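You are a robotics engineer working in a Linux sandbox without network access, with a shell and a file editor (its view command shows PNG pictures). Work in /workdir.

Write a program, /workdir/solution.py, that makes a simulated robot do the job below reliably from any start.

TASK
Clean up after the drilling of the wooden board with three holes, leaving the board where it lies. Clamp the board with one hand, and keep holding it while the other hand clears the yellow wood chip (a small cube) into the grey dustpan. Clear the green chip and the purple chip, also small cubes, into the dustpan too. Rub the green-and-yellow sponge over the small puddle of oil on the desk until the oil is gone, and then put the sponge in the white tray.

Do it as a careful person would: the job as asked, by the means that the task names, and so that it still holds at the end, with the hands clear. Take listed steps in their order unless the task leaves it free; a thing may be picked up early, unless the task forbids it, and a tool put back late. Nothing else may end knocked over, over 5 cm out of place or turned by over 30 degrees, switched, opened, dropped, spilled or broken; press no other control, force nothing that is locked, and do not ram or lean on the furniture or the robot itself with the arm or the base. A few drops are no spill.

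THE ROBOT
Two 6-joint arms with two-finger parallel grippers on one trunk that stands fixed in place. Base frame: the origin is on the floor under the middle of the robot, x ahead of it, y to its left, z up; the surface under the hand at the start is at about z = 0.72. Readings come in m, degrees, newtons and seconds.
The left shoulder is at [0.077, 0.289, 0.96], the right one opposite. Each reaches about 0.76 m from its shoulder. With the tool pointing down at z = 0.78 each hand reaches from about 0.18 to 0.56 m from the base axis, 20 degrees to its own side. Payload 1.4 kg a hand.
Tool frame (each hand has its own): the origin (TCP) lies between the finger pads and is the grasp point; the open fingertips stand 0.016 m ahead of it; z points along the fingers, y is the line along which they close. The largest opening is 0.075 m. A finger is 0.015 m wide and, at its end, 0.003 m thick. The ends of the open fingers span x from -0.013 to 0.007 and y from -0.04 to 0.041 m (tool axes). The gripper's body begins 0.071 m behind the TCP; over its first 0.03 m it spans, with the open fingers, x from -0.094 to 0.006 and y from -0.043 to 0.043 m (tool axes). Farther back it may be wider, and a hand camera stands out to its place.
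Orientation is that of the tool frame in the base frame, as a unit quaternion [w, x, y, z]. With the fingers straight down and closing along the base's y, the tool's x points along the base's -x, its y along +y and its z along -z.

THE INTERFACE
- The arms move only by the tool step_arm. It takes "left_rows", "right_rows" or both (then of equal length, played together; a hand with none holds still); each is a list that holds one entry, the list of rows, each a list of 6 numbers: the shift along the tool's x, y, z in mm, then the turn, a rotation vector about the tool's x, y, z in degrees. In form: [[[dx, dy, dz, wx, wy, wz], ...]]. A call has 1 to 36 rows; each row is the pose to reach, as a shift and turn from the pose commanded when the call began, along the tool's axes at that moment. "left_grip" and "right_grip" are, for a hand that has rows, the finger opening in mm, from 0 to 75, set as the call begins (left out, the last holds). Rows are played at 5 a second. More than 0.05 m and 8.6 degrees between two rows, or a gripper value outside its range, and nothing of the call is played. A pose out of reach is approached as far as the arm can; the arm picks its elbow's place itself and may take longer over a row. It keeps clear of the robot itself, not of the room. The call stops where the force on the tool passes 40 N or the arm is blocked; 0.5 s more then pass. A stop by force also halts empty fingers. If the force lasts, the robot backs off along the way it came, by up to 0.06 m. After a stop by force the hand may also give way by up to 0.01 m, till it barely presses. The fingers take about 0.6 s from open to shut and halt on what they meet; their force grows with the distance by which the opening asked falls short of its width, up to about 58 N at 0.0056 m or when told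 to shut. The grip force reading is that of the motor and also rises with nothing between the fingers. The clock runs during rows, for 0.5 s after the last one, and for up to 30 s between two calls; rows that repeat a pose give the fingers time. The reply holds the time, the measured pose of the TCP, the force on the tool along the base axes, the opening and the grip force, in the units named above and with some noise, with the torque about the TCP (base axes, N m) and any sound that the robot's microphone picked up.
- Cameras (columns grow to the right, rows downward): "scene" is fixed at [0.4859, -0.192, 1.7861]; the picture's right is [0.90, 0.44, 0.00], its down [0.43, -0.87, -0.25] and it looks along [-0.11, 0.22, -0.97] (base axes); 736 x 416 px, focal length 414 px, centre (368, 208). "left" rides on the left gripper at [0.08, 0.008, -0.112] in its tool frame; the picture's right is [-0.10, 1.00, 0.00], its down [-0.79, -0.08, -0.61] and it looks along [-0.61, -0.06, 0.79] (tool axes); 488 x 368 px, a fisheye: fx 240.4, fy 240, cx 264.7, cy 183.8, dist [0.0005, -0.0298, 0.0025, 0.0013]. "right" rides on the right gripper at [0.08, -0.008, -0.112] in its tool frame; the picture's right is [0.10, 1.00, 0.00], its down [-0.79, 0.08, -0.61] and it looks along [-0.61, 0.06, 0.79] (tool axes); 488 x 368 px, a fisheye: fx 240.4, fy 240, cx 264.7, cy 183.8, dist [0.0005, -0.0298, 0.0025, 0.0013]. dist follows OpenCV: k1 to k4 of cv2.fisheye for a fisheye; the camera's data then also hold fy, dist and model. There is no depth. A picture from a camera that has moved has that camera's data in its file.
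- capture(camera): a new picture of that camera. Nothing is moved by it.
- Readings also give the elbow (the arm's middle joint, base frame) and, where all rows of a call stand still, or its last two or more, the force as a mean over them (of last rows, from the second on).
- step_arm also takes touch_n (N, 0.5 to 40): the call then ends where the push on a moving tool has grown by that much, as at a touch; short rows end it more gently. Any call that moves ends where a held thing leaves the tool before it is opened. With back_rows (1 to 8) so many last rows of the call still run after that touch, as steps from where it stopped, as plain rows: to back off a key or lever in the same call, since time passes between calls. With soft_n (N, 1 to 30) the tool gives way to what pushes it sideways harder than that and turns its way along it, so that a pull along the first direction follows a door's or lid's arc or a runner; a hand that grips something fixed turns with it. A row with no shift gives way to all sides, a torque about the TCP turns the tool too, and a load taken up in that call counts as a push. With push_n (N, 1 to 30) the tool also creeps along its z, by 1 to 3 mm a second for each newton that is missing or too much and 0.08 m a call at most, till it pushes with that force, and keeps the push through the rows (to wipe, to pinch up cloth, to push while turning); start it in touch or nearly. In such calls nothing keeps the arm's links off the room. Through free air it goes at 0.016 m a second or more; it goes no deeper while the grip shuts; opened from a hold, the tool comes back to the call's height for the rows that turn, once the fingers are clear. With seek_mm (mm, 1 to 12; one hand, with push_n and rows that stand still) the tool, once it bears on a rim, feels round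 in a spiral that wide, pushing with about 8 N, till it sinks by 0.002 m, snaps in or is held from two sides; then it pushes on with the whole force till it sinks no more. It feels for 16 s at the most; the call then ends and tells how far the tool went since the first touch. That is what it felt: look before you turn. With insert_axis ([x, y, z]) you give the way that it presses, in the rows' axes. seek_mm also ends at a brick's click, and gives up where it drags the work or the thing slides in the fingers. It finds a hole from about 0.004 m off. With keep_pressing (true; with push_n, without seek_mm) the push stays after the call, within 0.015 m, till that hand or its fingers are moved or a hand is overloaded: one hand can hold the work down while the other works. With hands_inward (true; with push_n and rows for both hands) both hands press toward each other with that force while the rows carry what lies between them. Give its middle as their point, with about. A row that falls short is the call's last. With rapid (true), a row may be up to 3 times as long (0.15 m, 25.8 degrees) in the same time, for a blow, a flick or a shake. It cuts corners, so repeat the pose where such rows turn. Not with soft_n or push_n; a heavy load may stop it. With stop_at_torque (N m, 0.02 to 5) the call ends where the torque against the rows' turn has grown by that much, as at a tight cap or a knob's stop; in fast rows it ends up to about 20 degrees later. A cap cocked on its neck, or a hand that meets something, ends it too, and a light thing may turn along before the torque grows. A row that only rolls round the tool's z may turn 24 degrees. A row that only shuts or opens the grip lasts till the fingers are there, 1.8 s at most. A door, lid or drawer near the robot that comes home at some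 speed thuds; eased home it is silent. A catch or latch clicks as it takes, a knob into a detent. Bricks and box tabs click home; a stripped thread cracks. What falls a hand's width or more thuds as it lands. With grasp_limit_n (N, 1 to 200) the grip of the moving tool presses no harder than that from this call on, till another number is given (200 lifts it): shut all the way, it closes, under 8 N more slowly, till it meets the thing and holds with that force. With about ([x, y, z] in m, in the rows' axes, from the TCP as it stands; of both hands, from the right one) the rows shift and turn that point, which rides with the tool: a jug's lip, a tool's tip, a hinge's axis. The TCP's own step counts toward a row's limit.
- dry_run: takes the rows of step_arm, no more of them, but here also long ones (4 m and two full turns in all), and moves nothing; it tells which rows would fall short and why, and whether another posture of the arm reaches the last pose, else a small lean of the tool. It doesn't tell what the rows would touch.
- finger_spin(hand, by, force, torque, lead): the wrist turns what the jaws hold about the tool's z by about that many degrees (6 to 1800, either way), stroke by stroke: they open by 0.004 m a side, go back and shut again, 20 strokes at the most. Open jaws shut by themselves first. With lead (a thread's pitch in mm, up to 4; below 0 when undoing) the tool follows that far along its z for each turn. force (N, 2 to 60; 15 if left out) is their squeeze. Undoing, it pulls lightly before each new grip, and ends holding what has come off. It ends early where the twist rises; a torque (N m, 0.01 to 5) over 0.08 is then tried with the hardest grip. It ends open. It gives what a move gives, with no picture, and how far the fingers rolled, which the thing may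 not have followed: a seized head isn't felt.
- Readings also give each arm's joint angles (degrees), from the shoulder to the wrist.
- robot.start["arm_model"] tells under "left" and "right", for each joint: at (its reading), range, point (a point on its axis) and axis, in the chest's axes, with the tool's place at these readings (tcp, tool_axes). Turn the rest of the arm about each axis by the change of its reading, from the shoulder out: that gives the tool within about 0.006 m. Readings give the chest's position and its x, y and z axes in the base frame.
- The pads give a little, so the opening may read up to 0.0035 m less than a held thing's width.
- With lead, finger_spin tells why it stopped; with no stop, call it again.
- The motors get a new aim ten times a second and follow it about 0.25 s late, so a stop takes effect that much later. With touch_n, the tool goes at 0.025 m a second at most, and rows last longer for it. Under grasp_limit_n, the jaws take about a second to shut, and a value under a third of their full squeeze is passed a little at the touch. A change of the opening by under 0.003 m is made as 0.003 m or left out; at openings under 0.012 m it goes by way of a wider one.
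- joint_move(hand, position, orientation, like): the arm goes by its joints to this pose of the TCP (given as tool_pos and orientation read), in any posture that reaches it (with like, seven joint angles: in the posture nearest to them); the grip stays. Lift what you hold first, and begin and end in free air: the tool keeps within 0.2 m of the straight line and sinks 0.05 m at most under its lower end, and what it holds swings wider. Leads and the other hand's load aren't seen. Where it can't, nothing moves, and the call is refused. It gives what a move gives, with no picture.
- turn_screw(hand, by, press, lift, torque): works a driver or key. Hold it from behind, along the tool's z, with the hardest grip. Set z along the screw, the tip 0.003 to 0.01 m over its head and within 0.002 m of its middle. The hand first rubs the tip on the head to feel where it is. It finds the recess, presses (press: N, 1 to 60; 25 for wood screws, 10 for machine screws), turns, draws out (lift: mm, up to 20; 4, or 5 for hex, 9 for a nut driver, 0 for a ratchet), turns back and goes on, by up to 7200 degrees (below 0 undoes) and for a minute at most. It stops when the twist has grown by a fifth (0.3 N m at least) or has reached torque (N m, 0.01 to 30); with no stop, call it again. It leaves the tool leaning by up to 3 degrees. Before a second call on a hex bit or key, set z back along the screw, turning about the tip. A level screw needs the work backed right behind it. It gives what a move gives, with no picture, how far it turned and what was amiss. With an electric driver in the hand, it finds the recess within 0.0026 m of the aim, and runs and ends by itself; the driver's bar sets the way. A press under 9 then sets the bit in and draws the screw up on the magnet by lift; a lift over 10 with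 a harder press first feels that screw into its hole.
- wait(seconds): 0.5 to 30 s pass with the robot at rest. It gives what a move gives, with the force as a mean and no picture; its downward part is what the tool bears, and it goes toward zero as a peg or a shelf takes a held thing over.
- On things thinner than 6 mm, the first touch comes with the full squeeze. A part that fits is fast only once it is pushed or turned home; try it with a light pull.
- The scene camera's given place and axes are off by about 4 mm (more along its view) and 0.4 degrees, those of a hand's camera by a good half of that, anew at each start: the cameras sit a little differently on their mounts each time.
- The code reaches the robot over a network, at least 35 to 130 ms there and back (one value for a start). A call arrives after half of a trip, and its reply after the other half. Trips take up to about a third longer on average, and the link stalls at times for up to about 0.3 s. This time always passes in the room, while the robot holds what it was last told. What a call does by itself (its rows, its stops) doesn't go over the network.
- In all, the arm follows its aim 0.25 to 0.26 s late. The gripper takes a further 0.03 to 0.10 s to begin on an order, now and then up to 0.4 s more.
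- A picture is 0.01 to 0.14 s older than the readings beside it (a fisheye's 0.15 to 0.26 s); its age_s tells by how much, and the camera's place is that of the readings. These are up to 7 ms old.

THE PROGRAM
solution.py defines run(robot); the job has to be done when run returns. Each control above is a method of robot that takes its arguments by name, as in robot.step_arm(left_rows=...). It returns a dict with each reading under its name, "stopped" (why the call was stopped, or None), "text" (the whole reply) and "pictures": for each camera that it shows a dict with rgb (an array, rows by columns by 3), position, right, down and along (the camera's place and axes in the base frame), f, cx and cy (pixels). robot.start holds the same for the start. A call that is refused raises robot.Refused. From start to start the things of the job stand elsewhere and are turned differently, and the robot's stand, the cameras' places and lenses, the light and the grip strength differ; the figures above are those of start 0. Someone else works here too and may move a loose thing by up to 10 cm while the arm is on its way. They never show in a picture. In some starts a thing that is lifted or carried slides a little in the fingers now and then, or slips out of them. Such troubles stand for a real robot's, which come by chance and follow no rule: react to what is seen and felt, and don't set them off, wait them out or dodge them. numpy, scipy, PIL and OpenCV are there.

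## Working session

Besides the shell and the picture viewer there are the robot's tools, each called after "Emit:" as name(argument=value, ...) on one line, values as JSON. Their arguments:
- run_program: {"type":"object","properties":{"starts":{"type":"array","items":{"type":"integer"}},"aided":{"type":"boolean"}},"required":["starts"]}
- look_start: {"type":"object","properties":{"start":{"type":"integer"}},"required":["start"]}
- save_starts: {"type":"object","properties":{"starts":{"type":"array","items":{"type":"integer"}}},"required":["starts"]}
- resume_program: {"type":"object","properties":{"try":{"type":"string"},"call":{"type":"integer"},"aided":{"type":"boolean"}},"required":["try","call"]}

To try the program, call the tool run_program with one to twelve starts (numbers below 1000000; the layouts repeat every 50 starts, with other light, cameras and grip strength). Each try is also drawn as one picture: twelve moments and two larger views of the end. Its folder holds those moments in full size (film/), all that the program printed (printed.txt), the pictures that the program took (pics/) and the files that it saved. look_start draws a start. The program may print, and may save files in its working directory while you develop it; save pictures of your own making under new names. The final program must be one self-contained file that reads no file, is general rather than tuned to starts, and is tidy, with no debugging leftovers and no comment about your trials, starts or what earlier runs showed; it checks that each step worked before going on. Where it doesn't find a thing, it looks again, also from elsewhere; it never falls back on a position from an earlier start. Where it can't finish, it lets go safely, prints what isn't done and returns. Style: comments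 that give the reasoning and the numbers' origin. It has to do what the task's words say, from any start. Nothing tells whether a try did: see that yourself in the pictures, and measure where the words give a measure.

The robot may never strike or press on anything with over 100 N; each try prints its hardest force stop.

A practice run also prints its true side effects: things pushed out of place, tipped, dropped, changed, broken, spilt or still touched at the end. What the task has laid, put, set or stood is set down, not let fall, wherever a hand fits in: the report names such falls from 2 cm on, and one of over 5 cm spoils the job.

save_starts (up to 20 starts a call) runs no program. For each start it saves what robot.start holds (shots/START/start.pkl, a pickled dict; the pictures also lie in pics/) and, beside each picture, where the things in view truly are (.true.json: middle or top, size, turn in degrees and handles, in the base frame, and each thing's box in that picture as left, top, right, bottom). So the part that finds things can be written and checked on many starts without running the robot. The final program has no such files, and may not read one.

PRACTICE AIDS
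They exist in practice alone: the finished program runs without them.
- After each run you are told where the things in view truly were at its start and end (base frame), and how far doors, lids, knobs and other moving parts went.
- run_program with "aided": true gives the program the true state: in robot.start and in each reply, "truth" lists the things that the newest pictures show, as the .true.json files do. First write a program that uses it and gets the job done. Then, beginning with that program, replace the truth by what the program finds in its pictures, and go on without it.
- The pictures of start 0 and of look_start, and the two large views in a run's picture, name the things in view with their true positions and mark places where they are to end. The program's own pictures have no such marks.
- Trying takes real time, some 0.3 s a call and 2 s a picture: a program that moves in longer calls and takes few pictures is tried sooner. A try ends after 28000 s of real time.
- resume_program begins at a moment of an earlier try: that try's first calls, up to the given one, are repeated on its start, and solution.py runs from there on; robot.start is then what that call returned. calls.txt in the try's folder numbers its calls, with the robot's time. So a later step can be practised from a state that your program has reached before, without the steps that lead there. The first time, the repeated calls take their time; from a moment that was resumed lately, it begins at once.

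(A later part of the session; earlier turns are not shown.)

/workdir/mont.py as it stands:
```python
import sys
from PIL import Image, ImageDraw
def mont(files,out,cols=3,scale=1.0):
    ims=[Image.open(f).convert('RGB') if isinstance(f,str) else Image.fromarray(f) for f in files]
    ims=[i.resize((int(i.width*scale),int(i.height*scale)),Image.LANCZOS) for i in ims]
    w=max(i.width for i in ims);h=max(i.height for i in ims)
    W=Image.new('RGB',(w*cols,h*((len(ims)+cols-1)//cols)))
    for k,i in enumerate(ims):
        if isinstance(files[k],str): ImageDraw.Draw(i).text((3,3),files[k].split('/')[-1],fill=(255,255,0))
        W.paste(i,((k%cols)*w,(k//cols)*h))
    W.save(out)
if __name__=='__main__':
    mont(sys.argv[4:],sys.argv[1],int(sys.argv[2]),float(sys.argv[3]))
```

Emit:
run_program(starts=[30,85,53,56,75,78,89,94])

```text
start 30: the program ran to its end; ended at 372 s after 199 calls; force stops 0; side effects: none; picture: runs/022_start30/film.png
truly, at the start (base frame, m): fitting board middle [0.531, -0.065, 0.733], turned 2.0 degrees; yellow block middle [0.534, -0.135, 0.761], turned 47.0 degrees; dustpan top [0.68, 0.29, 0.725], turned 176.0 degrees; green block middle [0.369, 0.004, 0.735], turned 62.0 degrees; purple block middle [0.687, -0.106, 0.735], turned -129.0 degrees; sponge middle [0.633, -0.295, 0.736]; tray top [0.462, -0.288, 0.724], turned 107.0 degrees; sorting tray middle [0.462, -0.288, 0.736], turned 107.0 degrees
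truly, at the end (base frame, m): fitting board middle [0.529, -0.065, 0.733], turned 3.0 degrees; yellow block middle [0.68, 0.288, 0.739], turned 91.0 degrees; dustpan top [0.68, 0.29, 0.725], turned 176.0 degrees; green block middle [0.67, 0.355, 0.739], turned 180.0 degrees; purple block middle [0.653, 0.223, 0.739], turned -106.0 degrees; sponge middle [0.458, -0.287, 0.74]; tray top [0.462, -0.288, 0.724], turned 107.0 degrees; USB cable middle [0.361, 0.66, 0.722]; USB cable connector middle [0.366, 0.669, 0.723], turned 0.0 degrees; sorting tray middle [0.462, -0.288, 0.736], turned 107.0 degrees
truly, parts that move: pedestal top drawer slides from 0 (shut) to 400 (open) mm: 0 at the start, 0 to 0 on the way, 0 at the end; top black filing cabinet drawer slides from 0 (shut) to 415 (open) mm: 0 at the start, 0 to 0 on the way, 0 at the end
The job is done.

start 85: the program ran to its end; ended at 335 s after 175 calls; force stops 0; side effects: none; picture: runs/022_start85/film.png
truly, at the start (base frame, m): fitting board middle [0.446, -0.102, 0.733], turned 3.0 degrees; yellow block middle [0.45, -0.172, 0.761], turned 48.0 degrees; dustpan top [0.446, 0.191, 0.725], turned 8.0 degrees; green block middle [0.302, -0.008, 0.735], turned -50.0 degrees; purple block middle [0.531, -0.074, 0.735], turned -153.0 degrees; sponge middle [0.505, -0.277, 0.736]; tray top [0.272, -0.337, 0.724], turned 87.0 degrees; sorting tray middle [0.272, -0.337, 0.736], turned 87.0 degrees; dustpan middle [0.409, 0.185, 0.752], turned 8.0 degrees; eraser middle [0.7, -0.1, 0.726], turned 180.0 degrees
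truly, at the end (base frame, m): fitting board middle [0.454, -0.093, 0.733], turned -3.0 degrees; yellow block middle [0.45, 0.208, 0.739], turned 23.0 degrees; dustpan top [0.446, 0.191, 0.725], turned 8.0 degrees; green block middle [0.447, 0.148, 0.739], turned -44.0 degrees; purple block middle [0.417, 0.256, 0.739], turned -164.0 degrees; sponge middle [0.275, -0.331, 0.74]; tray top [0.272, -0.337, 0.724], turned 87.0 degrees; sorting tray middle [0.272, -0.337, 0.736], turned 87.0 degrees; USB cable middle [0.261, 0.61, 0.722]; USB cable connector middle [0.266, 0.62, 0.723], turned 0.0 degrees; ream of paper middle [0.57, 0.52, 0.746], turned 170.0 degrees; dustpan middle [0.409, 0.185, 0.752], turned 8.0 degrees
truly, parts that move: top black filing cabinet drawer slides from 0 (shut) to 415 (open) mm: 0 at the start, 0 to 0 on the way, 0 at the end
Setback: the yellow has been moved
Setback: the purple has been moved
The job is done.

start 53: the program ran to its end; ended at 914 s after 416 calls; force stops 0; side effects: fit board was pushed out of place; picture: runs/022_start53/film.png
truly, at the start (base frame, m): fitting board middle [0.487, -0.059, 0.733], turned 16.0 degrees; yellow block middle [0.506, -0.127, 0.761], turned 61.0 degrees; dustpan top [0.526, 0.278, 0.725], turned 9.0 degrees; green block middle [0.275, 0.072, 0.735], turned 88.0 degrees; purple block middle [0.636, -0.042, 0.735], turned 93.0 degrees; sponge middle [0.5, -0.302, 0.736]; tray top [0.323, -0.269, 0.724], turned -149.0 degrees; sorting tray middle [0.323, -0.269, 0.736], turned -149.0 degrees; dustpan middle [0.489, 0.272, 0.752], turned 9.0 degrees
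truly, at the end (base frame, m): fitting board middle [0.436, -0.022, 0.733], turned -8.0 degrees; yellow block middle [0.429, -0.087, 0.758], turned 97.0 degrees; dustpan top [0.526, 0.278, 0.725], turned 9.0 degrees; green block middle [0.526, 0.281, 0.739], turned 180.0 degrees; purple block middle [0.539, 0.219, 0.739], turned 120.0 degrees; sponge middle [0.323, -0.267, 0.74]; tray top [0.323, -0.269, 0.724], turned -149.0 degrees; sorting tray middle [0.323, -0.269, 0.736], turned -149.0 degrees; dustpan middle [0.489, 0.272, 0.752], turned 9.0 degrees; ream of paper middle [0.62, 0.57, 0.746], turned 170.0 degrees
truly, parts that move: top black filing cabinet drawer slides from 0 (shut) to 415 (open) mm: 0 at the start, 0 to 0 on the way, 0 at the end
Setback: the left arm was stopped: it fell short
Setback: the left arm was stopped: it fell short
Setback: the board has been moved
Setback: the left hand doesn't see the yellow
Setback: the board has been moved
Setback: the right hand doesn't get to the board
Setback: the yellow has been moved
Setback: the left arm was stopped: it fell short
Setback: the left arm was stopped: it fell short
Setback: the purple has been moved
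Setback: the left arm was stopped: it fell short
Setback: the left arm was stopped: it fell short
Setback: the left hand doesn't get to the purple
Setback: the left arm was stopped: it fell short
Setback: the left hand doesn't see the yellow
Setback: the left hand doesn't see the yellow
Setback: the left hand doesn't see the yellow
Setback: the yellow has been moved
Setback: the board has been moved
Setback: the right hand doesn't see the board
Setback: the right hand doesn't see the board
Setback: the left arm was stopped: it fell short
Setback: the left arm was stopped: it fell short
Setback: the purple has been moved
Setback: the left hand doesn't get to the purple
Setback: the left hand doesn't get to the purple
Setback: the left arm was stopped: it fell short
Not done: the yellow chip isn't in the dustpan.

start 56: the program ran to its end; ended at 318 s after 157 calls; force stops 0; side effects: none; picture: runs/022_start56/film.png
truly, at the start (base frame, m): fitting board middle [0.484, -0.173, 0.733], turned -17.0 degrees; yellow block middle [0.463, -0.24, 0.761], turned 28.0 degrees; dustpan top [0.515, 0.22, 0.725], turned -175.0 degrees; green block middle [0.45, 0.034, 0.735], turned 125.0 degrees; purple block middle [0.556, 0.041, 0.735], turned 91.0 degrees; sponge middle [0.487, -0.327, 0.736]; tray top [0.332, -0.264, 0.724], turned 77.0 degrees; sorting tray middle [0.332, -0.264, 0.736], turned 77.0 degrees; dustpan middle [0.553, 0.224, 0.752], turned -175.0 degrees
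truly, at the end (base frame, m): fitting board middle [0.483, -0.172, 0.733], turned -18.0 degrees; yellow block middle [0.464, -0.242, 0.761], turned 35.0 degrees; dustpan top [0.515, 0.22, 0.725], turned -175.0 degrees; green block middle [0.514, 0.225, 0.739], turned 165.0 degrees; purple block middle [0.499, 0.175, 0.739], turned 135.0 degrees; sponge middle [0.332, -0.27, 0.74]; tray top [0.331, -0.266, 0.724], turned 77.0 degrees; sorting tray middle [0.331, -0.266, 0.736], turned 77.0 degrees; USB cable middle [0.311, 0.66, 0.722]; USB cable connector middle [0.316, 0.67, 0.723], turned 0.0 degrees; dustpan middle [0.553, 0.224, 0.752], turned -175.0 degrees; ream of paper middle [0.62, 0.57, 0.746], turned 170.0 degrees
truly, parts that move: top black filing cabinet drawer slides from 0 (shut) to 415 (open) mm: 0 at the start, 0 to 0 on the way, 0 at the end
Setback: the left hand doesn't see the yellow
Setback: the left arm finds no free way
Setback: the left arm finds no free way
Setback: the left arm finds no free way
Setback: the left arm finds no free way
Setback: the left arm finds no free way
Setback: the left arm finds no free way
Setback: the left arm finds no free way
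Setback: the left arm finds no free way
Setback: the left arm finds no free way
Setback: the left arm finds no free way
Setback: the left arm finds no free way
Setback: the left arm finds no free way
Setback: the left arm finds no free way
Setback: the left hand doesn't see the purple
Setback: the left hand doesn't see the yellow
Setback: no hand has a way to take the yellow to the pan
Setback: no hand has a way to take the yellow to the pan
Setback: no hand has a way to take the yellow to the pan
Setback: no hand has a way to take the yellow to the pan
Setback: no hand has a way to take the yellow to the pan
Setback: no hand has a way to take the yellow to the pan
Not done: the yellow chip isn't in the dustpan.

start 75: the program ran to its end; ended at 441 s after 237 calls; force stops 0; side effects: fit board was pushed out of place; picture: runs/022_start75/film.png
truly, at the start (base frame, m): fitting board middle [0.647, -0.16, 0.733], turned -84.0 degrees; yellow block middle [0.577, -0.168, 0.761], turned -39.0 degrees; dustpan top [0.589, 0.166, 0.725], turned -1.0 degrees; green block middle [0.4, -0.009, 0.735], turned -158.0 degrees; purple block middle [0.664, -0.04, 0.735], turned 88.0 degrees; sponge middle [0.653, -0.314, 0.736]; tray top [0.417, -0.279, 0.724], turned -80.0 degrees; sorting tray middle [0.417, -0.279, 0.736], turned -80.0 degrees; dustpan middle [0.551, 0.167, 0.752], turned -1.0 degrees
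truly, at the end (base frame, m): fitting board middle [0.649, -0.159, 0.733], turned -39.0 degrees; yellow block middle [0.595, 0.1, 0.739], turned 13.0 degrees; dustpan top [0.59, 0.166, 0.725], turned -1.0 degrees; green block middle [0.572, 0.165, 0.739], turned 180.0 degrees; purple block middle [0.605, 0.224, 0.739], turned 88.0 degrees; sponge middle [0.417, -0.279, 0.74]; tray top [0.417, -0.279, 0.724], turned -80.0 degrees; USB cable middle [0.361, 0.61, 0.722]; USB cable connector middle [0.366, 0.619, 0.723], turned 0.0 degrees; USB cable connector middle [0.307, 0.668, 0.723], turned 180.0 degrees; sorting tray middle [0.417, -0.279, 0.736], turned -80.0 degrees
Setback: the yellow has been moved
Setback: the left hand doesn't see the yellow
Setback: no hand has a way to take the yellow to the pan
Setback: no hand has a way to take the yellow to the pan
Setback: no hand has a way to take the yellow to the pan
Setback: no hand has a way to take the yellow to the pan
Setback: no hand has a way to take the yellow to the pan
The job is done.

start 78: the program ran to its end; ended at 287 s after 159 calls; force stops 0; side effects: none; picture: runs/022_start78/film.png
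truly, at the start (base frame, m): fitting board middle [0.474, -0.056, 0.733], turned -12.0 degrees; yellow block middle [0.459, -0.125, 0.761], turned 33.0 degrees; dustpan top [0.574, 0.212, 0.725], turned 179.0 degrees; green block middle [0.27, -0.011, 0.735], turned 127.0 degrees; purple block middle [0.631, -0.056, 0.735], turned 32.0 degrees; sponge middle [0.53, -0.239, 0.736]; tray top [0.313, -0.243, 0.724], turned 74.0 degrees; sorting tray middle [0.313, -0.243, 0.736], turned 74.0 degrees; dustpan middle [0.612, 0.211, 0.752], turned 179.0 degrees
truly, at the end (base frame, m): fitting board middle [0.474, -0.056, 0.733], turned -12.0 degrees; yellow block middle [0.56, 0.213, 0.739], turned 15.0 degrees; dustpan top [0.574, 0.212, 0.725], turned 179.0 degrees; green block middle [0.563, 0.146, 0.739], turned -90.0 degrees; purple block middle [0.566, 0.276, 0.739], turned 1.0 degrees; sponge middle [0.317, -0.235, 0.74]; tray top [0.313, -0.243, 0.724], turned 74.0 degrees; USB cable middle [0.311, 0.66, 0.722]; USB cable connector middle [0.316, 0.67, 0.723], turned 0.0 degrees; sorting tray middle [0.313, -0.243, 0.736], turned 74.0 degrees; USB cable connector middle [0.257, 0.718, 0.723], turned 180.0 degrees; ream of paper middle [0.62, 0.57, 0.746], turned 170.0 degrees
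truly, parts that move: top black filing cabinet drawer slides from 0 (shut) to 415 (open) mm: 0 at the start, 0 to 0 on the way, 0 at the end
Setback: the left arm finds no free way
Setback: the pan has been moved
Setback: the pan has been moved
Setback: the pan has been moved
Setback: the pan has been moved
Setback: the pan has been moved
The job is done.

start 89: the program ran to its end; ended at 272 s after 146 calls; force stops 0; side effects: none; picture: runs/022_start89/film.png
truly, at the start (base frame, m): fitting board middle [0.488, -0.038, 0.733], turned 3.0 degrees; yellow block middle [0.492, -0.108, 0.761], turned 48.0 degrees; dustpan top [0.491, 0.238, 0.725], turned -13.0 degrees; green block middle [0.387, 0.002, 0.735], turned -85.0 degrees; purple block middle [0.687, -0.008, 0.735], turned 176.0 degrees; sponge middle [0.525, -0.271, 0.736]; tray top [0.342, -0.312, 0.724], turned -167.0 degrees; sorting tray middle [0.342, -0.312, 0.736], turned -167.0 degrees; dustpan middle [0.454, 0.247, 0.752], turned -13.0 degrees
truly, at the end (base frame, m): fitting board middle [0.491, -0.038, 0.733], turned 3.0 degrees; yellow block middle [0.483, 0.233, 0.739], turned -90.0 degrees; dustpan top [0.491, 0.238, 0.725], turned -13.0 degrees; green block middle [0.504, 0.298, 0.739], turned 74.0 degrees; purple block middle [0.474, 0.168, 0.739], turned -170.0 degrees; sponge middle [0.345, -0.312, 0.74]; tray top [0.342, -0.312, 0.724], turned -167.0 degrees; sorting tray middle [0.342, -0.312, 0.736], turned -167.0 degrees; USB cable middle [0.311, 0.66, 0.722]; USB cable connector middle [0.316, 0.67, 0.723], turned 0.0 degrees; USB cable connector middle [0.257, 0.718, 0.723], turned 180.0 degrees; dustpan middle [0.454, 0.247, 0.752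], turned -13.0 degrees; ream of paper middle [0.62, 0.57, 0.746], turned 170.0 degrees
truly, parts that move: top black filing cabinet drawer slides from 0 (shut) to 415 (open) mm: 0 at the start, 0 to 0 on the way, 0 at the end
The job is done.

start 94: the program ran to its end; ended at 254 s after 147 calls; force stops 0; side effects: none; picture: runs/022_start94/film.png
truly, at the start (base frame, m): fitting board middle [0.5, -0.021, 0.733], turned -10.0 degrees; yellow block middle [0.488, -0.09, 0.761], turned 35.0 degrees; dustpan top [0.479, 0.316, 0.725], turned 96.0 degrees; green block middle [0.299, 0.081, 0.735], turned 46.0 degrees; purple block middle [0.654, 0.122, 0.735], turned -4.0 degrees; sponge middle [0.516, -0.207, 0.736]; tray top [0.33, -0.172, 0.724], turned -23.0 degrees; sorting tray middle [0.33, -0.172, 0.736], turned -23.0 degrees; dustpan middle [0.483, 0.278, 0.752], turned 96.0 degrees
truly, at the end (base frame, m): fitting board middle [0.501, -0.021, 0.733], turned -10.0 degrees; yellow block middle [0.481, 0.321, 0.739], turned 46.0 degrees; dustpan top [0.479, 0.316, 0.725], turned 96.0 degrees; green block middle [0.411, 0.306, 0.739], turned 120.0 degrees; purple block middle [0.561, 0.316, 0.739], turned -26.0 degrees; sponge middle [0.334, -0.177, 0.74]; tray top [0.33, -0.172, 0.724], turned -23.0 degrees; dustpan middle [0.483, 0.278, 0.752], turned 96.0 degrees; sorting tray middle [0.33, -0.172, 0.736], turned -23.0 degrees; ream of paper middle [0.62, 0.62, 0.746], turned 170.0 degrees
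truly, parts that move: top black filing cabinet drawer slides from 0 (shut) to 415 (open) mm: 0 at the start, 0 to 0 on the way, 0 at the end
The job is done.
```

```bash
cd /workdir && cut -c1-330 runs/022_start53/log.txt | head -70
```

```text
  [1] 4.6 l n19 at [0.269 0.47  0.98 ] e [-1.   0.1  0.3] 0.4 F [3. 1. 0.] o 74.9 g 0.1  
  [2] 8.1 r n13 at [ 0.27  -0.468  0.98 ] e [0.3 1.6 0. ] 0.3 F [ 6. -2.  3.] o 74.9 g 0.1  
  [3] capture scene
survey boa(0.471 -0.056 0.720 15) pan(0.509 0.279 0.720 9) tra(0.307 -0.264 0.720 31) spo(0.483 -0.296 0.720 10) yel(0.490 -0.121 0.746 60) gre(0.262 0.074 0.720 -0) pur(0.618 -0.038 0.720 8) unseen set() oil [ 0.3299573  -0.07335842] clutter 3
plan left yellow 12.9 4.0s pick 2.9 [ 0.492 -0.114  0.763] h-105 l55 c0 partner 5.6 [0.424 0.02  0.749] h+50 l55 c0 gap 20
plan right yellow 18.2 3.1s pick 0.8 [ 0.484 -0.13   0.767] h+60 l45 c0 partner 0.2 [ 0.432 -0.01   0.75 ] h-75 l50 c0 gap 52
  [5] 23.6 r n29 at [0.424 0.017 0.798] e [ 0.1 -3.2 -1.5] 0.6 F [ 1. -1.  1.] o 51.9 g 0.1  
  [6] capture right
sight board [16.1 -0.3  0. ] 0.3 dz -2.2 tilt [-1.9 -1.1] share 0.91
  [7] 25.1 r n2 at [0.439 0.018 0.8  ] e [-0.5 -1.  -1.2] 0.5 F [-3. -2.  1.] o 51.9 g 0.0  
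  [8] 26.3 r n2 at [0.439 0.019 0.777] e [-0.4  0.1  0.4] 0.3 F [-2. -1.  2.] o 51.9 g 0.1  
  [9] capture right
sight board [ 0.9 -2.7  0. ] -0.2 dz -0.5 tilt [-0.  0.] share 0.96
  [10] 27.9 r n3 at [0.441 0.017 0.751] e [-0.1  0.  -0.7] 0.3 F [-3. -1.  3.] o 51.9 g 0.1  
arrived board
  [11] 29.8 r n1 at [0.442 0.019 0.754]  F [-4. -2.  2.] o 32.0 g 16.8 ['grasp_limit_n'] 
plan left yellow inf 0.1s None None
  [13] 38.8 l n36 at [ 0.492 -0.115  0.813] e [ 0.8 -1.   0.2] 0.4 F [ 1. -0.  0.] o 60.1 g 0.0  
  [14] capture left
sight yellow [ 24.2 -17.4   0. ] -2.7 dz 6.4 tilt [-0.6 -0. ] share 0.87
  [15] 40.5 l n3 at [ 0.493 -0.116  0.791] e [-23.5  15.1 -15.4] 1.6 F [ 5. -3. -1.] o 60.1 g 0.1  
  [16] 41.9 l n3 at [ 0.505 -0.124  0.835] e [-11.6   7.3  28.7] 4.1 F [-5.  4.  0.] o 60.1 g 0.0  
  [17] 43.3 l n3 at [ 0.494 -0.117  0.792] e [-22.1  14.5 -14.7] 1.6 F [ 1. -2.  0.] o 60.1 g 0.0  
  [18] 44.8 l n3 at [ 0.501 -0.122  0.784] e [-15.3   9.4   2.3] 1.0 F [-2.  2.  2.] o 60.1 g 0.1  
  [19] 46.5 l n2 at [ 0.488 -0.111  0.746] e [-28.5  20.2 -34.8] 4.1 F [ 2. -3. -5.] o 60.1 g 0.1  
  [20] 48.4 l n5 at [ 0.514 -0.13   0.838] e [-2.3  1.7 56.5] 5.9 F [-3.  3.  3.] o 60.1 g 0.0  it fell short
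TEXT left_joint angles: [33.7, 81.2, 0.0, 16.1, 52.9, 39.0, -60.2]
## Setback: the left arm was stopped: it fell short
  [22] 50.3 l n1 at [ 0.511 -0.128  0.83 ]  F [-2.  2.  2.] o 60.1 g 0.1 ['grasp_limit_n'] 
  [23] 51.8 l n3 at [ 0.48  -0.107  0.756] e [-36.2  24.2 -49.7] 5.8 F [ 7. -4. -4.] o 60.1 g 0.1  it fell short
TEXT left_joint angles: [33.7, 86.3, 0.0, 20.9, 55.9, 38.7, -61.7]
## Setback: the left arm was stopped: it fell short
route left (0.042, 0.6) None 1.1s
  [25] 57.2 l n35 at [0.55  0.018 0.818] e [ 280.1 -452.3 -161.9] 109.7 F [-11.   4.  -1.] o 60.1 g 0.1  stopped in row 7 (right hand): the held thing left the tool;
  [27] 64.3 l n28 at [0.274 0.47  0.977] e [ 3.7  0.2 -2.9] 1.0 F [3. 1. 1.] o 60.1 g 0.0  
  [28] capture scene
survey boa(0.471 -0.056 0.720 15) pan(0.509 0.279 0.720 9) tra(0.307 -0.264 0.720 31) spo(0.483 -0.296 0.720 10) yel(0.501 -0.079 0.746 65) gre(0.262 0.074 0.720 -0) pur(0.618 -0.038 0.720 7) unseen {'board', 'tray'} oil [ 0.3299573  -0.07335842] clutter 3
plan left yellow 13.0 2.0s pick 3.0 [ 0.497 -0.068  0.765] h-70 l55 c0 partner 6.6 [ 0.496 -0.148  0.751] h+105 l40 c0 gap 25
plan right yellow 24.1 3.0s pick 1.0 [ 0.496 -0.089  0.765] h+65 l55 c0 partner 5.2 [0.428 0.008 0.75 ] h-75 l50 c0 gap 47
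  [29] 70.8 r n1 at [0.451 0.024 0.762]  F [-0.  2. -0.] o 52.6 g 0.0 ['grasp_limit_n'] 
  [30] 72.5 r n4 at [0.439 0.019 0.805] e [-2.1  2.   3. ] 0.4 F [ 3.  2. -3.] o 52.6 g 0.0  
  [32] 79.5 r n28 at [ 0.27  -0.469  0.98 ] e [-0.5  1.  -0.1] 0.4 F [ 0.  0. -2.] o 52.6 g 0.0  
  [33] 85.0 r n23 at [ 0.496 -0.15   0.801] e [ 0.2 -2.2 -0.5] 0.6 F [-5. -1.  1.] o 74.9 g 0.0  
  [34] capture right
sight board [310.2 -41.7   0. ] 59.6 dz 2.1 tilt [ 1.1 -1.2] share 0.29
## Setback: the board has been moved
  [36] 92.6 r n23 at [ 0.27  -0.469  0.981] e [0.  1.3 1. ] 0.4 F [ 2. -1.  0.] o 74.9 g 0.0  
  [37] capture scene
survey boa(0.472 -0.007 0.720 34) pan(0.509 0.279 0.720 9) tra(0.307 -0.264 0.720 31) spo(0.483 -0.296 0.720 10) yel(0.489 -0.068 0.746 74) gre(0.262 0.074 0.720 -0) pur(0.618 -0.038 0.720 8) unseen set() oil [ 0.3299573  -0.07335842] clutter 3
plan left yellow 5.4 2.2s pick 1.0 [ 0.492 -0.057  0.765] h-106 l55 c0 partner 0.8 [0.411 0.064 0.75 ] h+34 l50 c0 gap 24
plan right yellow 17.4 3.2s pick 0.5 [ 0.483 -0.066  0.772] h-16 l15 c0 partner 0.2 [0.451 0.067 0.75 ] h-56 l50 c0 gap 59
  [39] 106.6 r n31 at [0.41  0.064 0.798] e [-1.6 -0.6 -2. ] 0.4 F [-0. -1.  2.] o 35.1 g 0.1  
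  [40] capture right
sight board [ 9.5 -5.2  0. ] -9.0 dz -1.7 tilt [-2.6 -1.4] share 0.87
  [41] 108.5 r n4 at [0.433 0.068 0.802] e [-0.   0.2  0.5] 0.5 F [-3. -2.  1.] o 35.1 g 0.0  
  [42] 110.0 r n3 at [0.433 0.067 0.776] e [-0.  -0.5 -0.1] 0.0 F [-2. -2.  1.] o 35.1 g 0.1  
  [43] capture right
sight board [ 0.  -2.7  0. ] 0.3 dz -0.7 tilt [-0.1 -0.1] share 0.87
  [44] 111.6 r n3 at [0.434 0.064 0.753] e [ 1.8 -0.7  0.4] 0.4 F [-1.  1.  2.] o 35.1 g 0.1  
arrived board
  [45] 113.6 r n1 at [0.434 0.064 0.753]  F [-2.  0.  3.] o 14.8 g 18.1 ['grasp_limit_n'] 
plan left yellow inf 0.1s None None
  [47] 121.6 l n32 at [ 0.489 -0.058  0.818] e [-3.1 -0.7  2.2] 0.2 F [-6.  3.  1.] o 60.1 g 0.0  
  [48] capture left
sight yellow [29.8  6.5  0. ] 5.5 dz -8.4 tilt [ 0.  -1.3] share 0.51
  [49] 123.2 l n3 at [ 0.521 -0.05   0.822] e [ 0.4  0.4 -2.2] 0.6 F [ 2. -0.  1.] o 60.1 g 0.0  
  [50] 124.5 l n2 at [ 0.521 -0.052  0.802] e [ 0.6 -1.7  2.9] 0.5 F [-3.  1.  3.] o 60.1 g 0.1  
  [51] capture left
sight yellow NONE 0.297191201747224
## Setback: the left hand doesn't see the yellow
```

View /workdir/runs/022_start53/film.png

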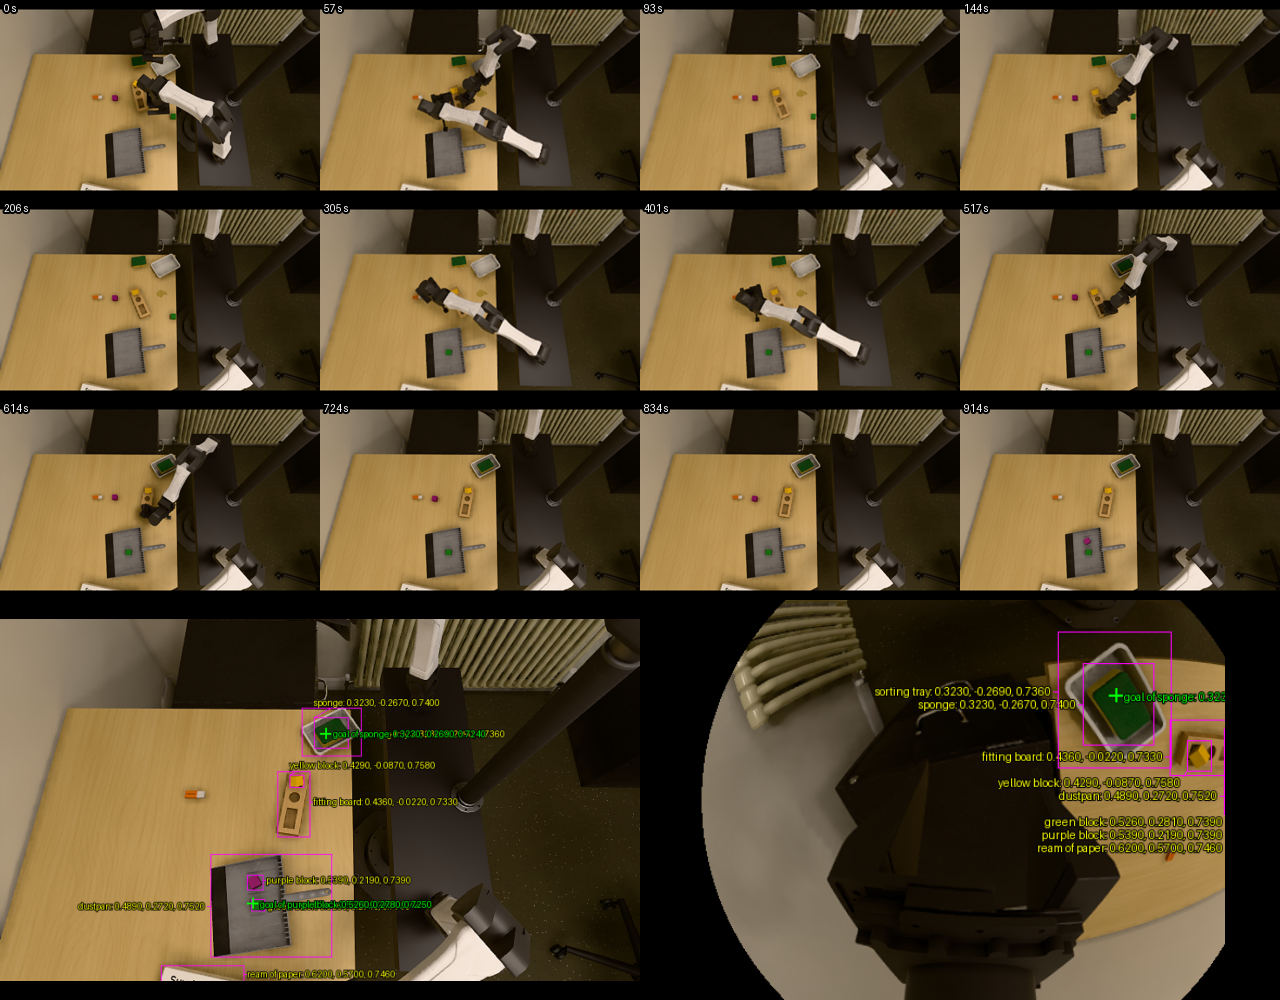

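```bash
cd /workdir && for s in 85 56 75 78; do echo "== $s"; grep -v "^  \[" runs/022_start$s/log.txt | cut -c1-215 | sed 's/ 0.720 / /g' | awk '{k=substr($0,1,40)} k!=p {print} {p=k}' | head -34; done
```

```text
== 85
survey boa(0.435 -0.102 3) pan(0.438 0.192 8) tra(0.259 -0.334 87) spo(0.493 -0.276 47) yel(0.439 -0.171 0.746 48) gre(0.292 -0.005 40) pur(0.521 -0.074 27) unseen set() oil [ 0.2
plan left yellow inf 22.2s None None
plan right yellow 17.6 3.1s pick 0.6 [ 0.435 -0.167  0.772] h-42 l10 c0 partner 0.2 [ 0.457 -0.028  0.751] h-87 l45 c0 gap 63
sight board [ 7.1 -9.5  0. ] 0.9 dz -5.3 tilt [1.9 0.8] share 0.81
sight board [-1.4 -0.3  0. ] 0.1 dz -0.3 tilt [-0.2  0.4] share 0.82
arrived board
plan right yellow 18.4 1.0s pick 0.8 [ 0.431 -0.179  0.767] h+48 l45 c0 partner 0.0 [ 0.462 -0.038  0.757] h-86 l47 c1 gap 59
sight yellow [17.3  4.9  0. ] -2.7 dz 3.5 tilt [-0.1 -0.2] share 0.96
sight yellow [0.2 1.6 0. ] -0.7 dz -1.1 tilt [ 0.8 -0.5] share 0.90
arrived yellow
put right yellow
sight yellow [7.9 1.5 0. ] 0.1 dz 0.7 tilt [ 0.2 -0.7] share 1.00
survey boa(0.435 -0.102 3) pan(0.438 0.192 8) tra(0.259 -0.334 87) spo(0.493 -0.276 47) gre(0.292 -0.005 40) pur(0.521 -0.074 28) yel(0.556 -0.156 34) unseen {'board', 'pan'
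plan left yellow 10.2 0.6s pick 3.8 [ 0.553 -0.146  0.74 ] h-71 l50 c0 partner 4.9 [ 0.41  -0.121  0.749] h+78 l55 c0 gap 37
plan right yellow 28.9 3.2s pick 0.5 [ 0.551 -0.16   0.745] h+34 l20 c0 partner 0.0 [ 0.457 -0.028  0.751] h-87 l45 c0 gap 59
sight board [12.9  9.3  0. ] -2.1 dz 4.9 tilt [ 1.7 -1. ] share 0.98
sight board [ 0.5 -0.2  0. ] -0.5 dz -1.6 tilt [-0.  -0.2] share 0.99
arrived board
plan left yellow 7.6 0.2s pick 3.8 [ 0.553 -0.146  0.74 ] h-71 l50 c0 partner 0.0 [ 0.423 -0.111  0.748] h+75 l54 c1 gap 23
sight yellow [  9.5 -13.9   0. ] -0.3 dz -8.8 tilt [1.7 0.5] share 1.00
sight yellow [ -16.4 -132.3    0. ] -26.5 dz -3.4 tilt [1.  0.6] share 0.94
## Setback: the yellow has been moved
survey boa(0.435 -0.102 3) pan(0.438 0.192 8) tra(0.259 -0.334 87) spo(0.493 -0.276 47) gre(0.292 -0.005 40) pur(0.521 -0.074 26) yel(0.557 -0.156 34) unseen {'board', 'tray
plan left yellow 9.2 0.7s pick 3.8 [ 0.553 -0.146  0.74 ] h-71 l50 c0 partner 0.0 [ 0.41  -0.121  0.749] h+78 l55 c0 gap 23
plan right yellow 28.3 3.0s pick 0.5 [ 0.551 -0.16   0.745] h+34 l20 c0 partner 0.8 [ 0.431 -0.006  0.75 ] h-87 l50 c0 gap 93
plan left yellow 8.4 0.1s pick 3.8 [ 0.553 -0.146  0.74 ] h-71 l50 c0 partner 0.0 [ 0.425 -0.107  0.752] h+76 l55 c1 gap 23
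sight yellow [3.3 9.6 0. ] -6.7 dz -16.0 tilt [ 0.9 -0.3] share 0.67
sight yellow [  6. -24.   0.] 5.4 dz 6.8 tilt [0.5 1. ] share 0.85
arrived yellow
put left yellow
sight pan [6.6 5.4 0. ] 1.5 dz -1.5 tilt [0.3 1.1] share 0.95
sight yellow [ 13.6 -12.4   0. ] 8.7 dz 0.8 tilt [-0.5  1.1] share 1.00
survey boa(0.435 -0.102 3) pan(0.439 0.192 7) tra(0.259 -0.334 87) spo(0.493 -0.276 47) gre(0.292 -0.005 40) pur(0.521 -0.074 27) yel(0.442 0.209 0.725 -67) unseen {'board', 'tray
plan left green 0.6 0.2s pick 0.5 [0.288 0.    0.745] h-50 l20 c0 partner 0.0 [ 0.27  -0.469  0.98 ] h-20 l0 c0 gap 275
== 56
survey boa(0.488 -0.166 343) pan(0.519 0.225 185) tra(0.337 -0.255 77) spo(0.491 -0.318 -1) yel(0.468 -0.232 0.746 30) gre(0.455 0.040 34) pur(0.561 0.047 2) unseen set() oil [ 0.
plan left yellow 10.8 6.9s pick 6.0 [ 0.457 -0.226  0.764] h-30 l60 c10 partner 0.0 [ 0.528 -0.12   0.752] h+73 l15 c0 gap 18
plan right yellow inf 1.2s None None
sight board [-3.8  4.6  0. ] -0.4 dz -1.0 tilt [-0.8  2.9] share 1.00
sight board [-2.   0.1  0. ] -0.3 dz -1.1 tilt [0.1 0.8] share 0.92
arrived board
plan left yellow 14.9 1.2s pick 9.4 [ 0.46  -0.232  0.762] h-0 l60 c-10 partner 0.0 [ 0.522 -0.116  0.752] h+72 l17 c-3 gap 18
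route left (0.042, 0.6) None 1.4s
route left (0.025, 0.1) 5 1.4s
sight yellow NONE 1.0
## Setback: the left hand doesn't see the yellow
route left (0.042, 0.6) None 1.3s
route left (0.025, 0.1) None 1.2s
## Setback: the left arm finds no free way
route left (0.042, 0.6) None 1.1s
route left (0.025, 0.1) None 1.2s
## Setback: the left arm finds no free way
route left (0.042, 0.6) None 1.2s
route left (0.025, 0.1) None 1.2s
## Setback: the left arm finds no free way
route left (0.042, 0.6) None 1.1s
route left (0.025, 0.1) None 1.1s
## Setback: the left arm finds no free way
route left (0.042, 0.6) None 1.1s
route left (0.025, 0.1) None 1.2s
## Setback: the left arm finds no free way
route left (0.042, 0.6) None 1.1s
route left (0.025, 0.1) None 1.2s
## Setback: the left arm finds no free way
route left (0.042, 0.6) None 1.1s
route left (0.025, 0.1) None 1.1s
## Setback: the left arm finds no free way
route left (0.042, 0.6) None 1.1s
route left (0.025, 0.1) None 1.2s
== 75
survey boa(0.654 -0.161 276) pan(0.599 0.164 -2) tra(0.426 -0.278 99) spo(0.660 -0.315 78) yel(0.585 -0.168 0.746 52) gre(0.410 -0.009 23) pur(0.673 -0.042 88) unseen set() oil [ 
plan left yellow 11.3 0.3s pick 2.5 [ 0.576 -0.161  0.764] h-38 l60 c0 partner 6.1 [ 0.661 -0.192  0.751] h+51 l45 c0 gap 30
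plan right yellow inf 0.1s None None
sight board [-2.7  7.4  0. ] -2.9 dz 14.7 tilt [ 0.8 -5.6] share 1.00
sight board [ 0.1 -2.1  0. ] -0.0 dz -0.7 tilt [ 0.1 -0.1] share 1.00
arrived board
plan left yellow 5.5 0.1s pick 2.5 [ 0.576 -0.161  0.764] h-38 l60 c0 partner 0.0 [ 0.666 -0.184  0.743] h+49 l45 c1 gap 33
sight yellow [ 12.4 -27.7   0. ] -30.6 dz 11.0 tilt [ 0.4 -3.4] share 0.93
## Setback: the yellow has been moved
survey boa(0.654 -0.161 276) pan(0.599 0.164 -2) tra(0.426 -0.278 99) spo(0.661 -0.315 77) yel(0.597 -0.195 0.746 22) gre(0.410 -0.010 23) pur(0.673 -0.042 88) unseen {'tray', 'bo
plan left yellow 14.4 0.2s pick 8.6 [ 0.583 -0.188  0.767] h-23 l60 c-10 partner 0.0 [ 0.661 -0.192  0.751] h+51 l45 c0 gap 17
plan right yellow inf 0.1s None None
plan left yellow 14.4 0.2s pick 8.6 [ 0.583 -0.188  0.767] h-23 l60 c-10 partner 0.0 [ 0.666 -0.184  0.744] h+49 l45 c1 gap 17
sight yellow NONE 0.9772526310248808
## Setback: the left hand doesn't see the yellow
survey boa(0.654 -0.161 276) pan(0.599 0.164 -2) tra(0.426 -0.278 99) spo(0.661 -0.315 77) gre(0.410 -0.009 23) pur(0.673 -0.042 88) unseen {'tray', 'board', 'yellow'} oil [ 0.408
sight yellow NONE None
plan left yellow inf 0.0s None None
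plan right yellow inf 0.1s None None
## Setback: no hand has a way to take the yellow to the pan
survey boa(0.654 -0.161 276) pan(0.599 0.164 -2) tra(0.426 -0.278 99) spo(0.661 -0.315 77) gre(0.410 -0.009 23) pur(0.673 -0.042 88) yel(0.611 -0.182 0.746 10) unseen {'tray', 'bo
plan left yellow inf 0.0s None None
plan right yellow inf 0.1s None None
## Setback: no hand has a way to take the yellow to the pan
survey boa(0.654 -0.161 276) pan(0.599 0.164 -2) tra(0.426 -0.278 99) spo(0.661 -0.315 77) gre(0.410 -0.010 24) pur(0.673 -0.042 88) yel(0.611 -0.182 0.746 10) unseen {'tray', 'bo
plan left yellow inf 0.0s None None
plan right yellow inf 0.1s None None
## Setback: no hand has a way to take the yellow to the pan
survey boa(0.654 -0.161 276) pan(0.599 0.164 -2) tra(0.426 -0.278 99) spo(0.661 -0.315 77) gre(0.410 -0.009 23) pur(0.673 -0.042 88) yel(0.611 -0.182 0.746 10) unseen {'tray', 'bo
plan left yellow inf 0.0s None None
plan right yellow inf 0.1s None None
## Setback: no hand has a way to take the yellow to the pan
survey boa(0.654 -0.161 276) pan(0.599 0.164 -2) tra(0.426 -0.278 99) spo(0.660 -0.315 77) gre(0.410 -0.009 23) pur(0.673 -0.042 88) yel(0.611 -0.182 0.746 10) unseen {'tray', 'bo
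plan left yellow inf 0.0s None None
== 78
survey boa(0.482 -0.046 347) pan(0.582 0.221 179) tra(0.321 -0.230 73) spo(0.537 -0.227 172) yel(0.467 -0.113 0.746 32) gre(0.278 0.000 39) pur(0.638 -0.045 38) unseen set() oil [
plan left yellow 8.7 4.2s pick 4.0 [ 0.46  -0.113  0.762] h+2 l60 c0 partner 0.1 [0.518 0.002 0.752] h+77 l25 c0 gap 19
plan right yellow 16.3 3.0s pick 0.7 [ 0.459 -0.118  0.768] h+32 l40 c0 partner 0.3 [0.522 0.02  0.75 ] h-103 l50 c0 gap 64
sight board [-12.1  -5.5   0. ] -1.3 dz 3.2 tilt [-1.  -0.6] share 1.00
sight board [ 0.9 -1.4  0. ] -0.1 dz 0.4 tilt [-0.3 -1.3] share 0.93
arrived board
plan left yellow inf 0.1s None None
route left (0.042, 0.6) None 1.1s
sight yellow [ 5.5 -4.3  0. ] -1.2 dz 9.2 tilt [-0.6 -2. ] share 1.00
sight yellow [0.1 1.3 0. ] -0.3 dz -1.7 tilt [-0.4 -0.5] share 0.83
arrived yellow
put left yellow
route left (0.042, 0.6) None 1.1s
route left (0.025, 0.1) None 1.2s
## Setback: the left arm finds no free way
survey boa(0.482 -0.046 347) pan(0.582 0.221 179) tra(0.321 -0.230 73) spo(0.537 -0.227 172) gre(0.278 0.000 39) pur(0.638 -0.045 38) unseen {'tray', 'purple', 'green', 'yellow', 
put left yellow
route left (0.042, 0.6) None 1.2s
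sight pan [-40.1 -21.7   0. ] 0.0 dz 5.9 tilt [ 0.6 -0.6] share 0.73
## Setback: the pan has been moved
survey boa(0.482 -0.046 347) pan(0.542 0.199 179) tra(0.321 -0.230 73) spo(0.537 -0.227 172) gre(0.278 -0.000 40) pur(0.638 -0.045 38) unseen {'tray', 'purple', 'yellow', 'pan', '
put left yellow
sight pan [-12.9  38.2   0. ] -0.3 dz 5.1 tilt [ 0.6 -0.3] share 0.50
## Setback: the pan has been moved
survey boa(0.482 -0.046 347) pan(0.529 0.237 178) tra(0.321 -0.230 73) spo(0.537 -0.227 172) gre(0.278 0.000 40) pur(0.638 -0.045 38) unseen {'tray', 'purple', 'yellow', 'pan', 's
put left yellow
sight pan [ 46.9 -20.9   0. ] -0.5 dz 11.5 tilt [ 1.9 -2.8] share 0.80
## Setback: the pan has been moved
survey boa(0.482 -0.046 347) pan(0.576 0.216 178) tra(0.321 -0.230 73) spo(0.537 -0.227 172) gre(0.279 -0.000 42) pur(0.638 -0.045 38) unseen {'tray', 'purple', 'yellow', 'pan', '
put left yellow
sight pan [-33.5 -18.3   0. ] -1.9 dz 6.0 tilt [ 1.2 -1. ] share 0.68
## Setback: the pan has been moved
survey boa(0.482 -0.046 347) pan(0.542 0.198 176) tra(0.321 -0.230 73) spo(0.537 -0.227 172) gre(0.279 -0.000 41) pur(0.638 -0.045 38) unseen {'tray', 'purple', 'yellow', 'pan', '
put left yellow
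```

```bash
cd /workdir && for s in 85 56 75 78; do echo "== $s"; ls runs/022_start$s/pics | grep png | grep -v scene | head -16 | tr '\n' ' '; done; echo; sed -n 1,40p runs/022_start75/log.txt | cut -c1-200
```

```text
== 85
000_left.png 000_right.png 008_left.png 011_left.png 017_right.png 021_right.png 035_right.png 041_right.png 044_right.png 056_left.png 063_left.png 077_left.png 080_left.png 093_left.png 101_left.png 111_left.png == 56
000_left.png 000_right.png 008_right.png 013_right.png 020_left.png 041_left.png 044_left.png 054_left.png 063_left.png 074_left.png 078_left.png 088_left.png 092_left.png 100_left.png 109_left.png 113_right.png == 75
000_left.png 000_right.png 008_right.png 012_right.png 022_left.png 031_left.png 040_left.png 043_left.png 045_left.png 047_left.png 067_left.png 070_left.png 079_left.png 087_left.png 094_right.png 097_right.png == 78
000_left.png 000_right.png 008_right.png 011_right.png 018_left.png 022_left.png 033_left.png 037_left.png 041_left.png 045_left.png 050_left.png 054_left.png 062_left.png 074_left.png 077_left.png 087_left.png 
  [1] 4.8 l n20 at [0.27 0.47 0.98] e [ 0.  -0.5 -0.5] 0.3 F [4. 2. 2.] o 75.1 g 0.1  
  [2] 8.1 r n13 at [ 0.271 -0.47   0.982] e [ 0.7 -0.4  2.3] 0.5 F [ 3. -2.  1.] o 75.1 g 0.1  
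  [3] capture scene
survey boa(0.654 -0.161 0.720 276) pan(0.599 0.164 0.720 -2) tra(0.426 -0.278 0.720 99) spo(0.660 -0.315 0.720 78) yel(0.585 -0.168 0.746 52) gre(0.410 -0.009 0.720 23) pur(0.673 -0.042 0.720 88) unse
plan left yellow 11.3 0.3s pick 2.5 [ 0.576 -0.161  0.764] h-38 l60 c0 partner 6.1 [ 0.661 -0.192  0.751] h+51 l45 c0 gap 30
plan right yellow inf 0.1s None None
  [5] 15.6 r n24 at [ 0.66  -0.188  0.8  ] e [-0.7  3.8 -0.5] 0.7 F [ 1. -1.  2.] o 66.1 g 0.0  
  [6] capture right
sight board [-2.7  7.4  0. ] -2.9 dz 14.7 tilt [ 0.8 -5.6] share 1.00
  [7] 16.9 r n2 at [ 0.655 -0.186  0.783] e [-1.6 -0.4 -3. ] 0.9 F [ 4. -1. -1.] o 66.1 g 0.1  
  [8] 18.1 r n2 at [ 0.657 -0.185  0.765] e [0.6 0.4 4.2] 0.7 F [ 1. -0.  2.] o 66.1 g 0.0  
  [9] 19.0 r n1 at [ 0.655 -0.186  0.758] e [-1.5 -0.8 -3.3] 0.5 F [-4. -0.  2.] o 66.1 g 0.1  
  [10] capture right
sight board [ 0.1 -2.1  0. ] -0.0 dz -0.7 tilt [ 0.1 -0.1] share 1.00
  [11] 20.2 r n1 at [ 0.656 -0.188  0.76 ] e [-1.1 -0.4 -1.9] 0.4 F [-8.  0.  0.] o 66.1 g 0.1  
  [12] 21.4 r n2 at [ 0.658 -0.189  0.742] e [ 0.9 -1.3  5. ] 0.4 F [-3.  0.  2.] o 66.1 g 0.0  
  [13] 22.3 r n1 at [ 0.659 -0.186  0.737] e [1.7 1.6 0.7] 0.3 F [-12.  -2.   2.] o 66.1 g 0.0  
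arrived board
  [14] 26.5 r n1 at [ 0.666 -0.184  0.743]  F [-6. -0.  2.] o 17.1 g 7.7 ['grasp_limit_n'] 
plan left yellow 5.5 0.1s pick 2.5 [ 0.576 -0.161  0.764] h-38 l60 c0 partner 0.0 [ 0.666 -0.184  0.743] h+49 l45 c1 gap 33
  [16] 35.5 l n38 at [ 0.534 -0.126  0.789] e [-0.4  2.6 -5.5] 0.9 F [-3.  3.  1.] o 60.0 g 0.0  
  [17] capture left
sight yellow [ 12.4 -27.7   0. ] -30.6 dz 11.0 tilt [ 0.4 -3.4] share 0.93
## Setback: the yellow has been moved
  [20] 45.7 l n38 at [0.271 0.469 0.977] e [ 1.3 -1.  -3.4] 0.9 F [ 2.  0. -2.] o 60.0 g 0.1  
  [21] capture scene
survey boa(0.654 -0.161 0.720 276) pan(0.599 0.164 0.720 -2) tra(0.426 -0.278 0.720 99) spo(0.661 -0.315 0.720 77) yel(0.597 -0.195 0.746 22) gre(0.410 -0.010 0.720 23) pur(0.673 -0.042 0.720 88) unse
plan left yellow 14.4 0.2s pick 8.6 [ 0.583 -0.188  0.767] h-23 l60 c-10 partner 0.0 [ 0.661 -0.192  0.751] h+51 l45 c0 gap 17
plan right yellow inf 0.1s None None
plan left yellow 14.4 0.2s pick 8.6 [ 0.583 -0.188  0.767] h-23 l60 c-10 partner 0.0 [ 0.666 -0.184  0.744] h+49 l45 c1 gap 17
  [23] 55.7 l n40 at [ 0.536 -0.157  0.792] e [-1.6  5.3 -4.7] 0.6 F [-5.  6.  3.] o 60.0 g 0.2  
  [24] capture left
sight yellow NONE 0.9772526310248808
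## Setback: the left hand doesn't see the yellow
  [27] 66.1 l n39 at [0.269 0.467 0.978] e [-0.7 -2.8 -1.9] 0.7 F [3. 2. 2.] o 60.0 g 0.1  
  [28] capture scene
survey boa(0.654 -0.161 0.720 276) pan(0.599 0.164 0.720 -2) tra(0.426 -0.278 0.720 99) spo(0.661 -0.315 0.720 77) gre(0.410 -0.009 0.720 23) pur(0.673 -0.042 0.720 88) unseen {'tray', 'board', 'yello
  [29] capture scene
survey boa(0.654 -0.161 0.720 276) pan(0.599 0.164 0.720 -2) tra(0.426 -0.278 0.720 99) spo(0.661 -0.315 0.720 77) gre(0.410 -0.009 0.720 23) pur(0.673 -0.042 0.720 88) unseen {'tray', 'board', 'yello
  [30] 70.6 l n18 at [0.299 0.1   0.884] e [-0.7  0.3  3.6] 0.4 F [0. 0. 3.] o 60.0 g 0.0  
```

View /workdir/runs/022_start75/film.png

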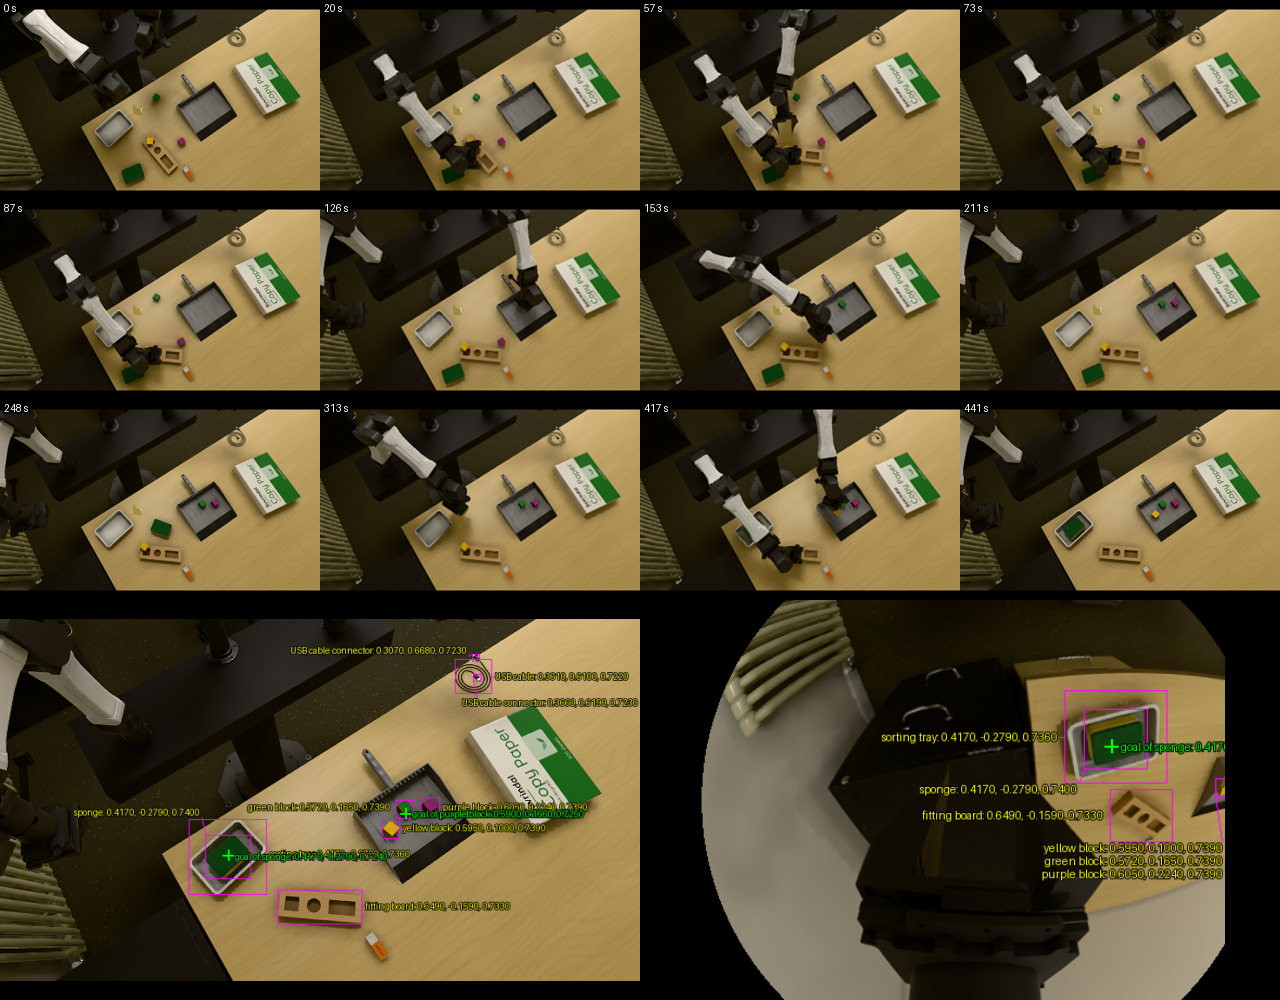

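```bash
cd /workdir && python mont.py v/a.png 4 0.8 runs/022_start85/pics/0{56,63,77,80}_left.png runs/022_start56/pics/020_left.png runs/022_start75/pics/022_left.png runs/022_start78/pics/0{18,22,33,37,41,45}_left.png
```

```text
(no output)
```

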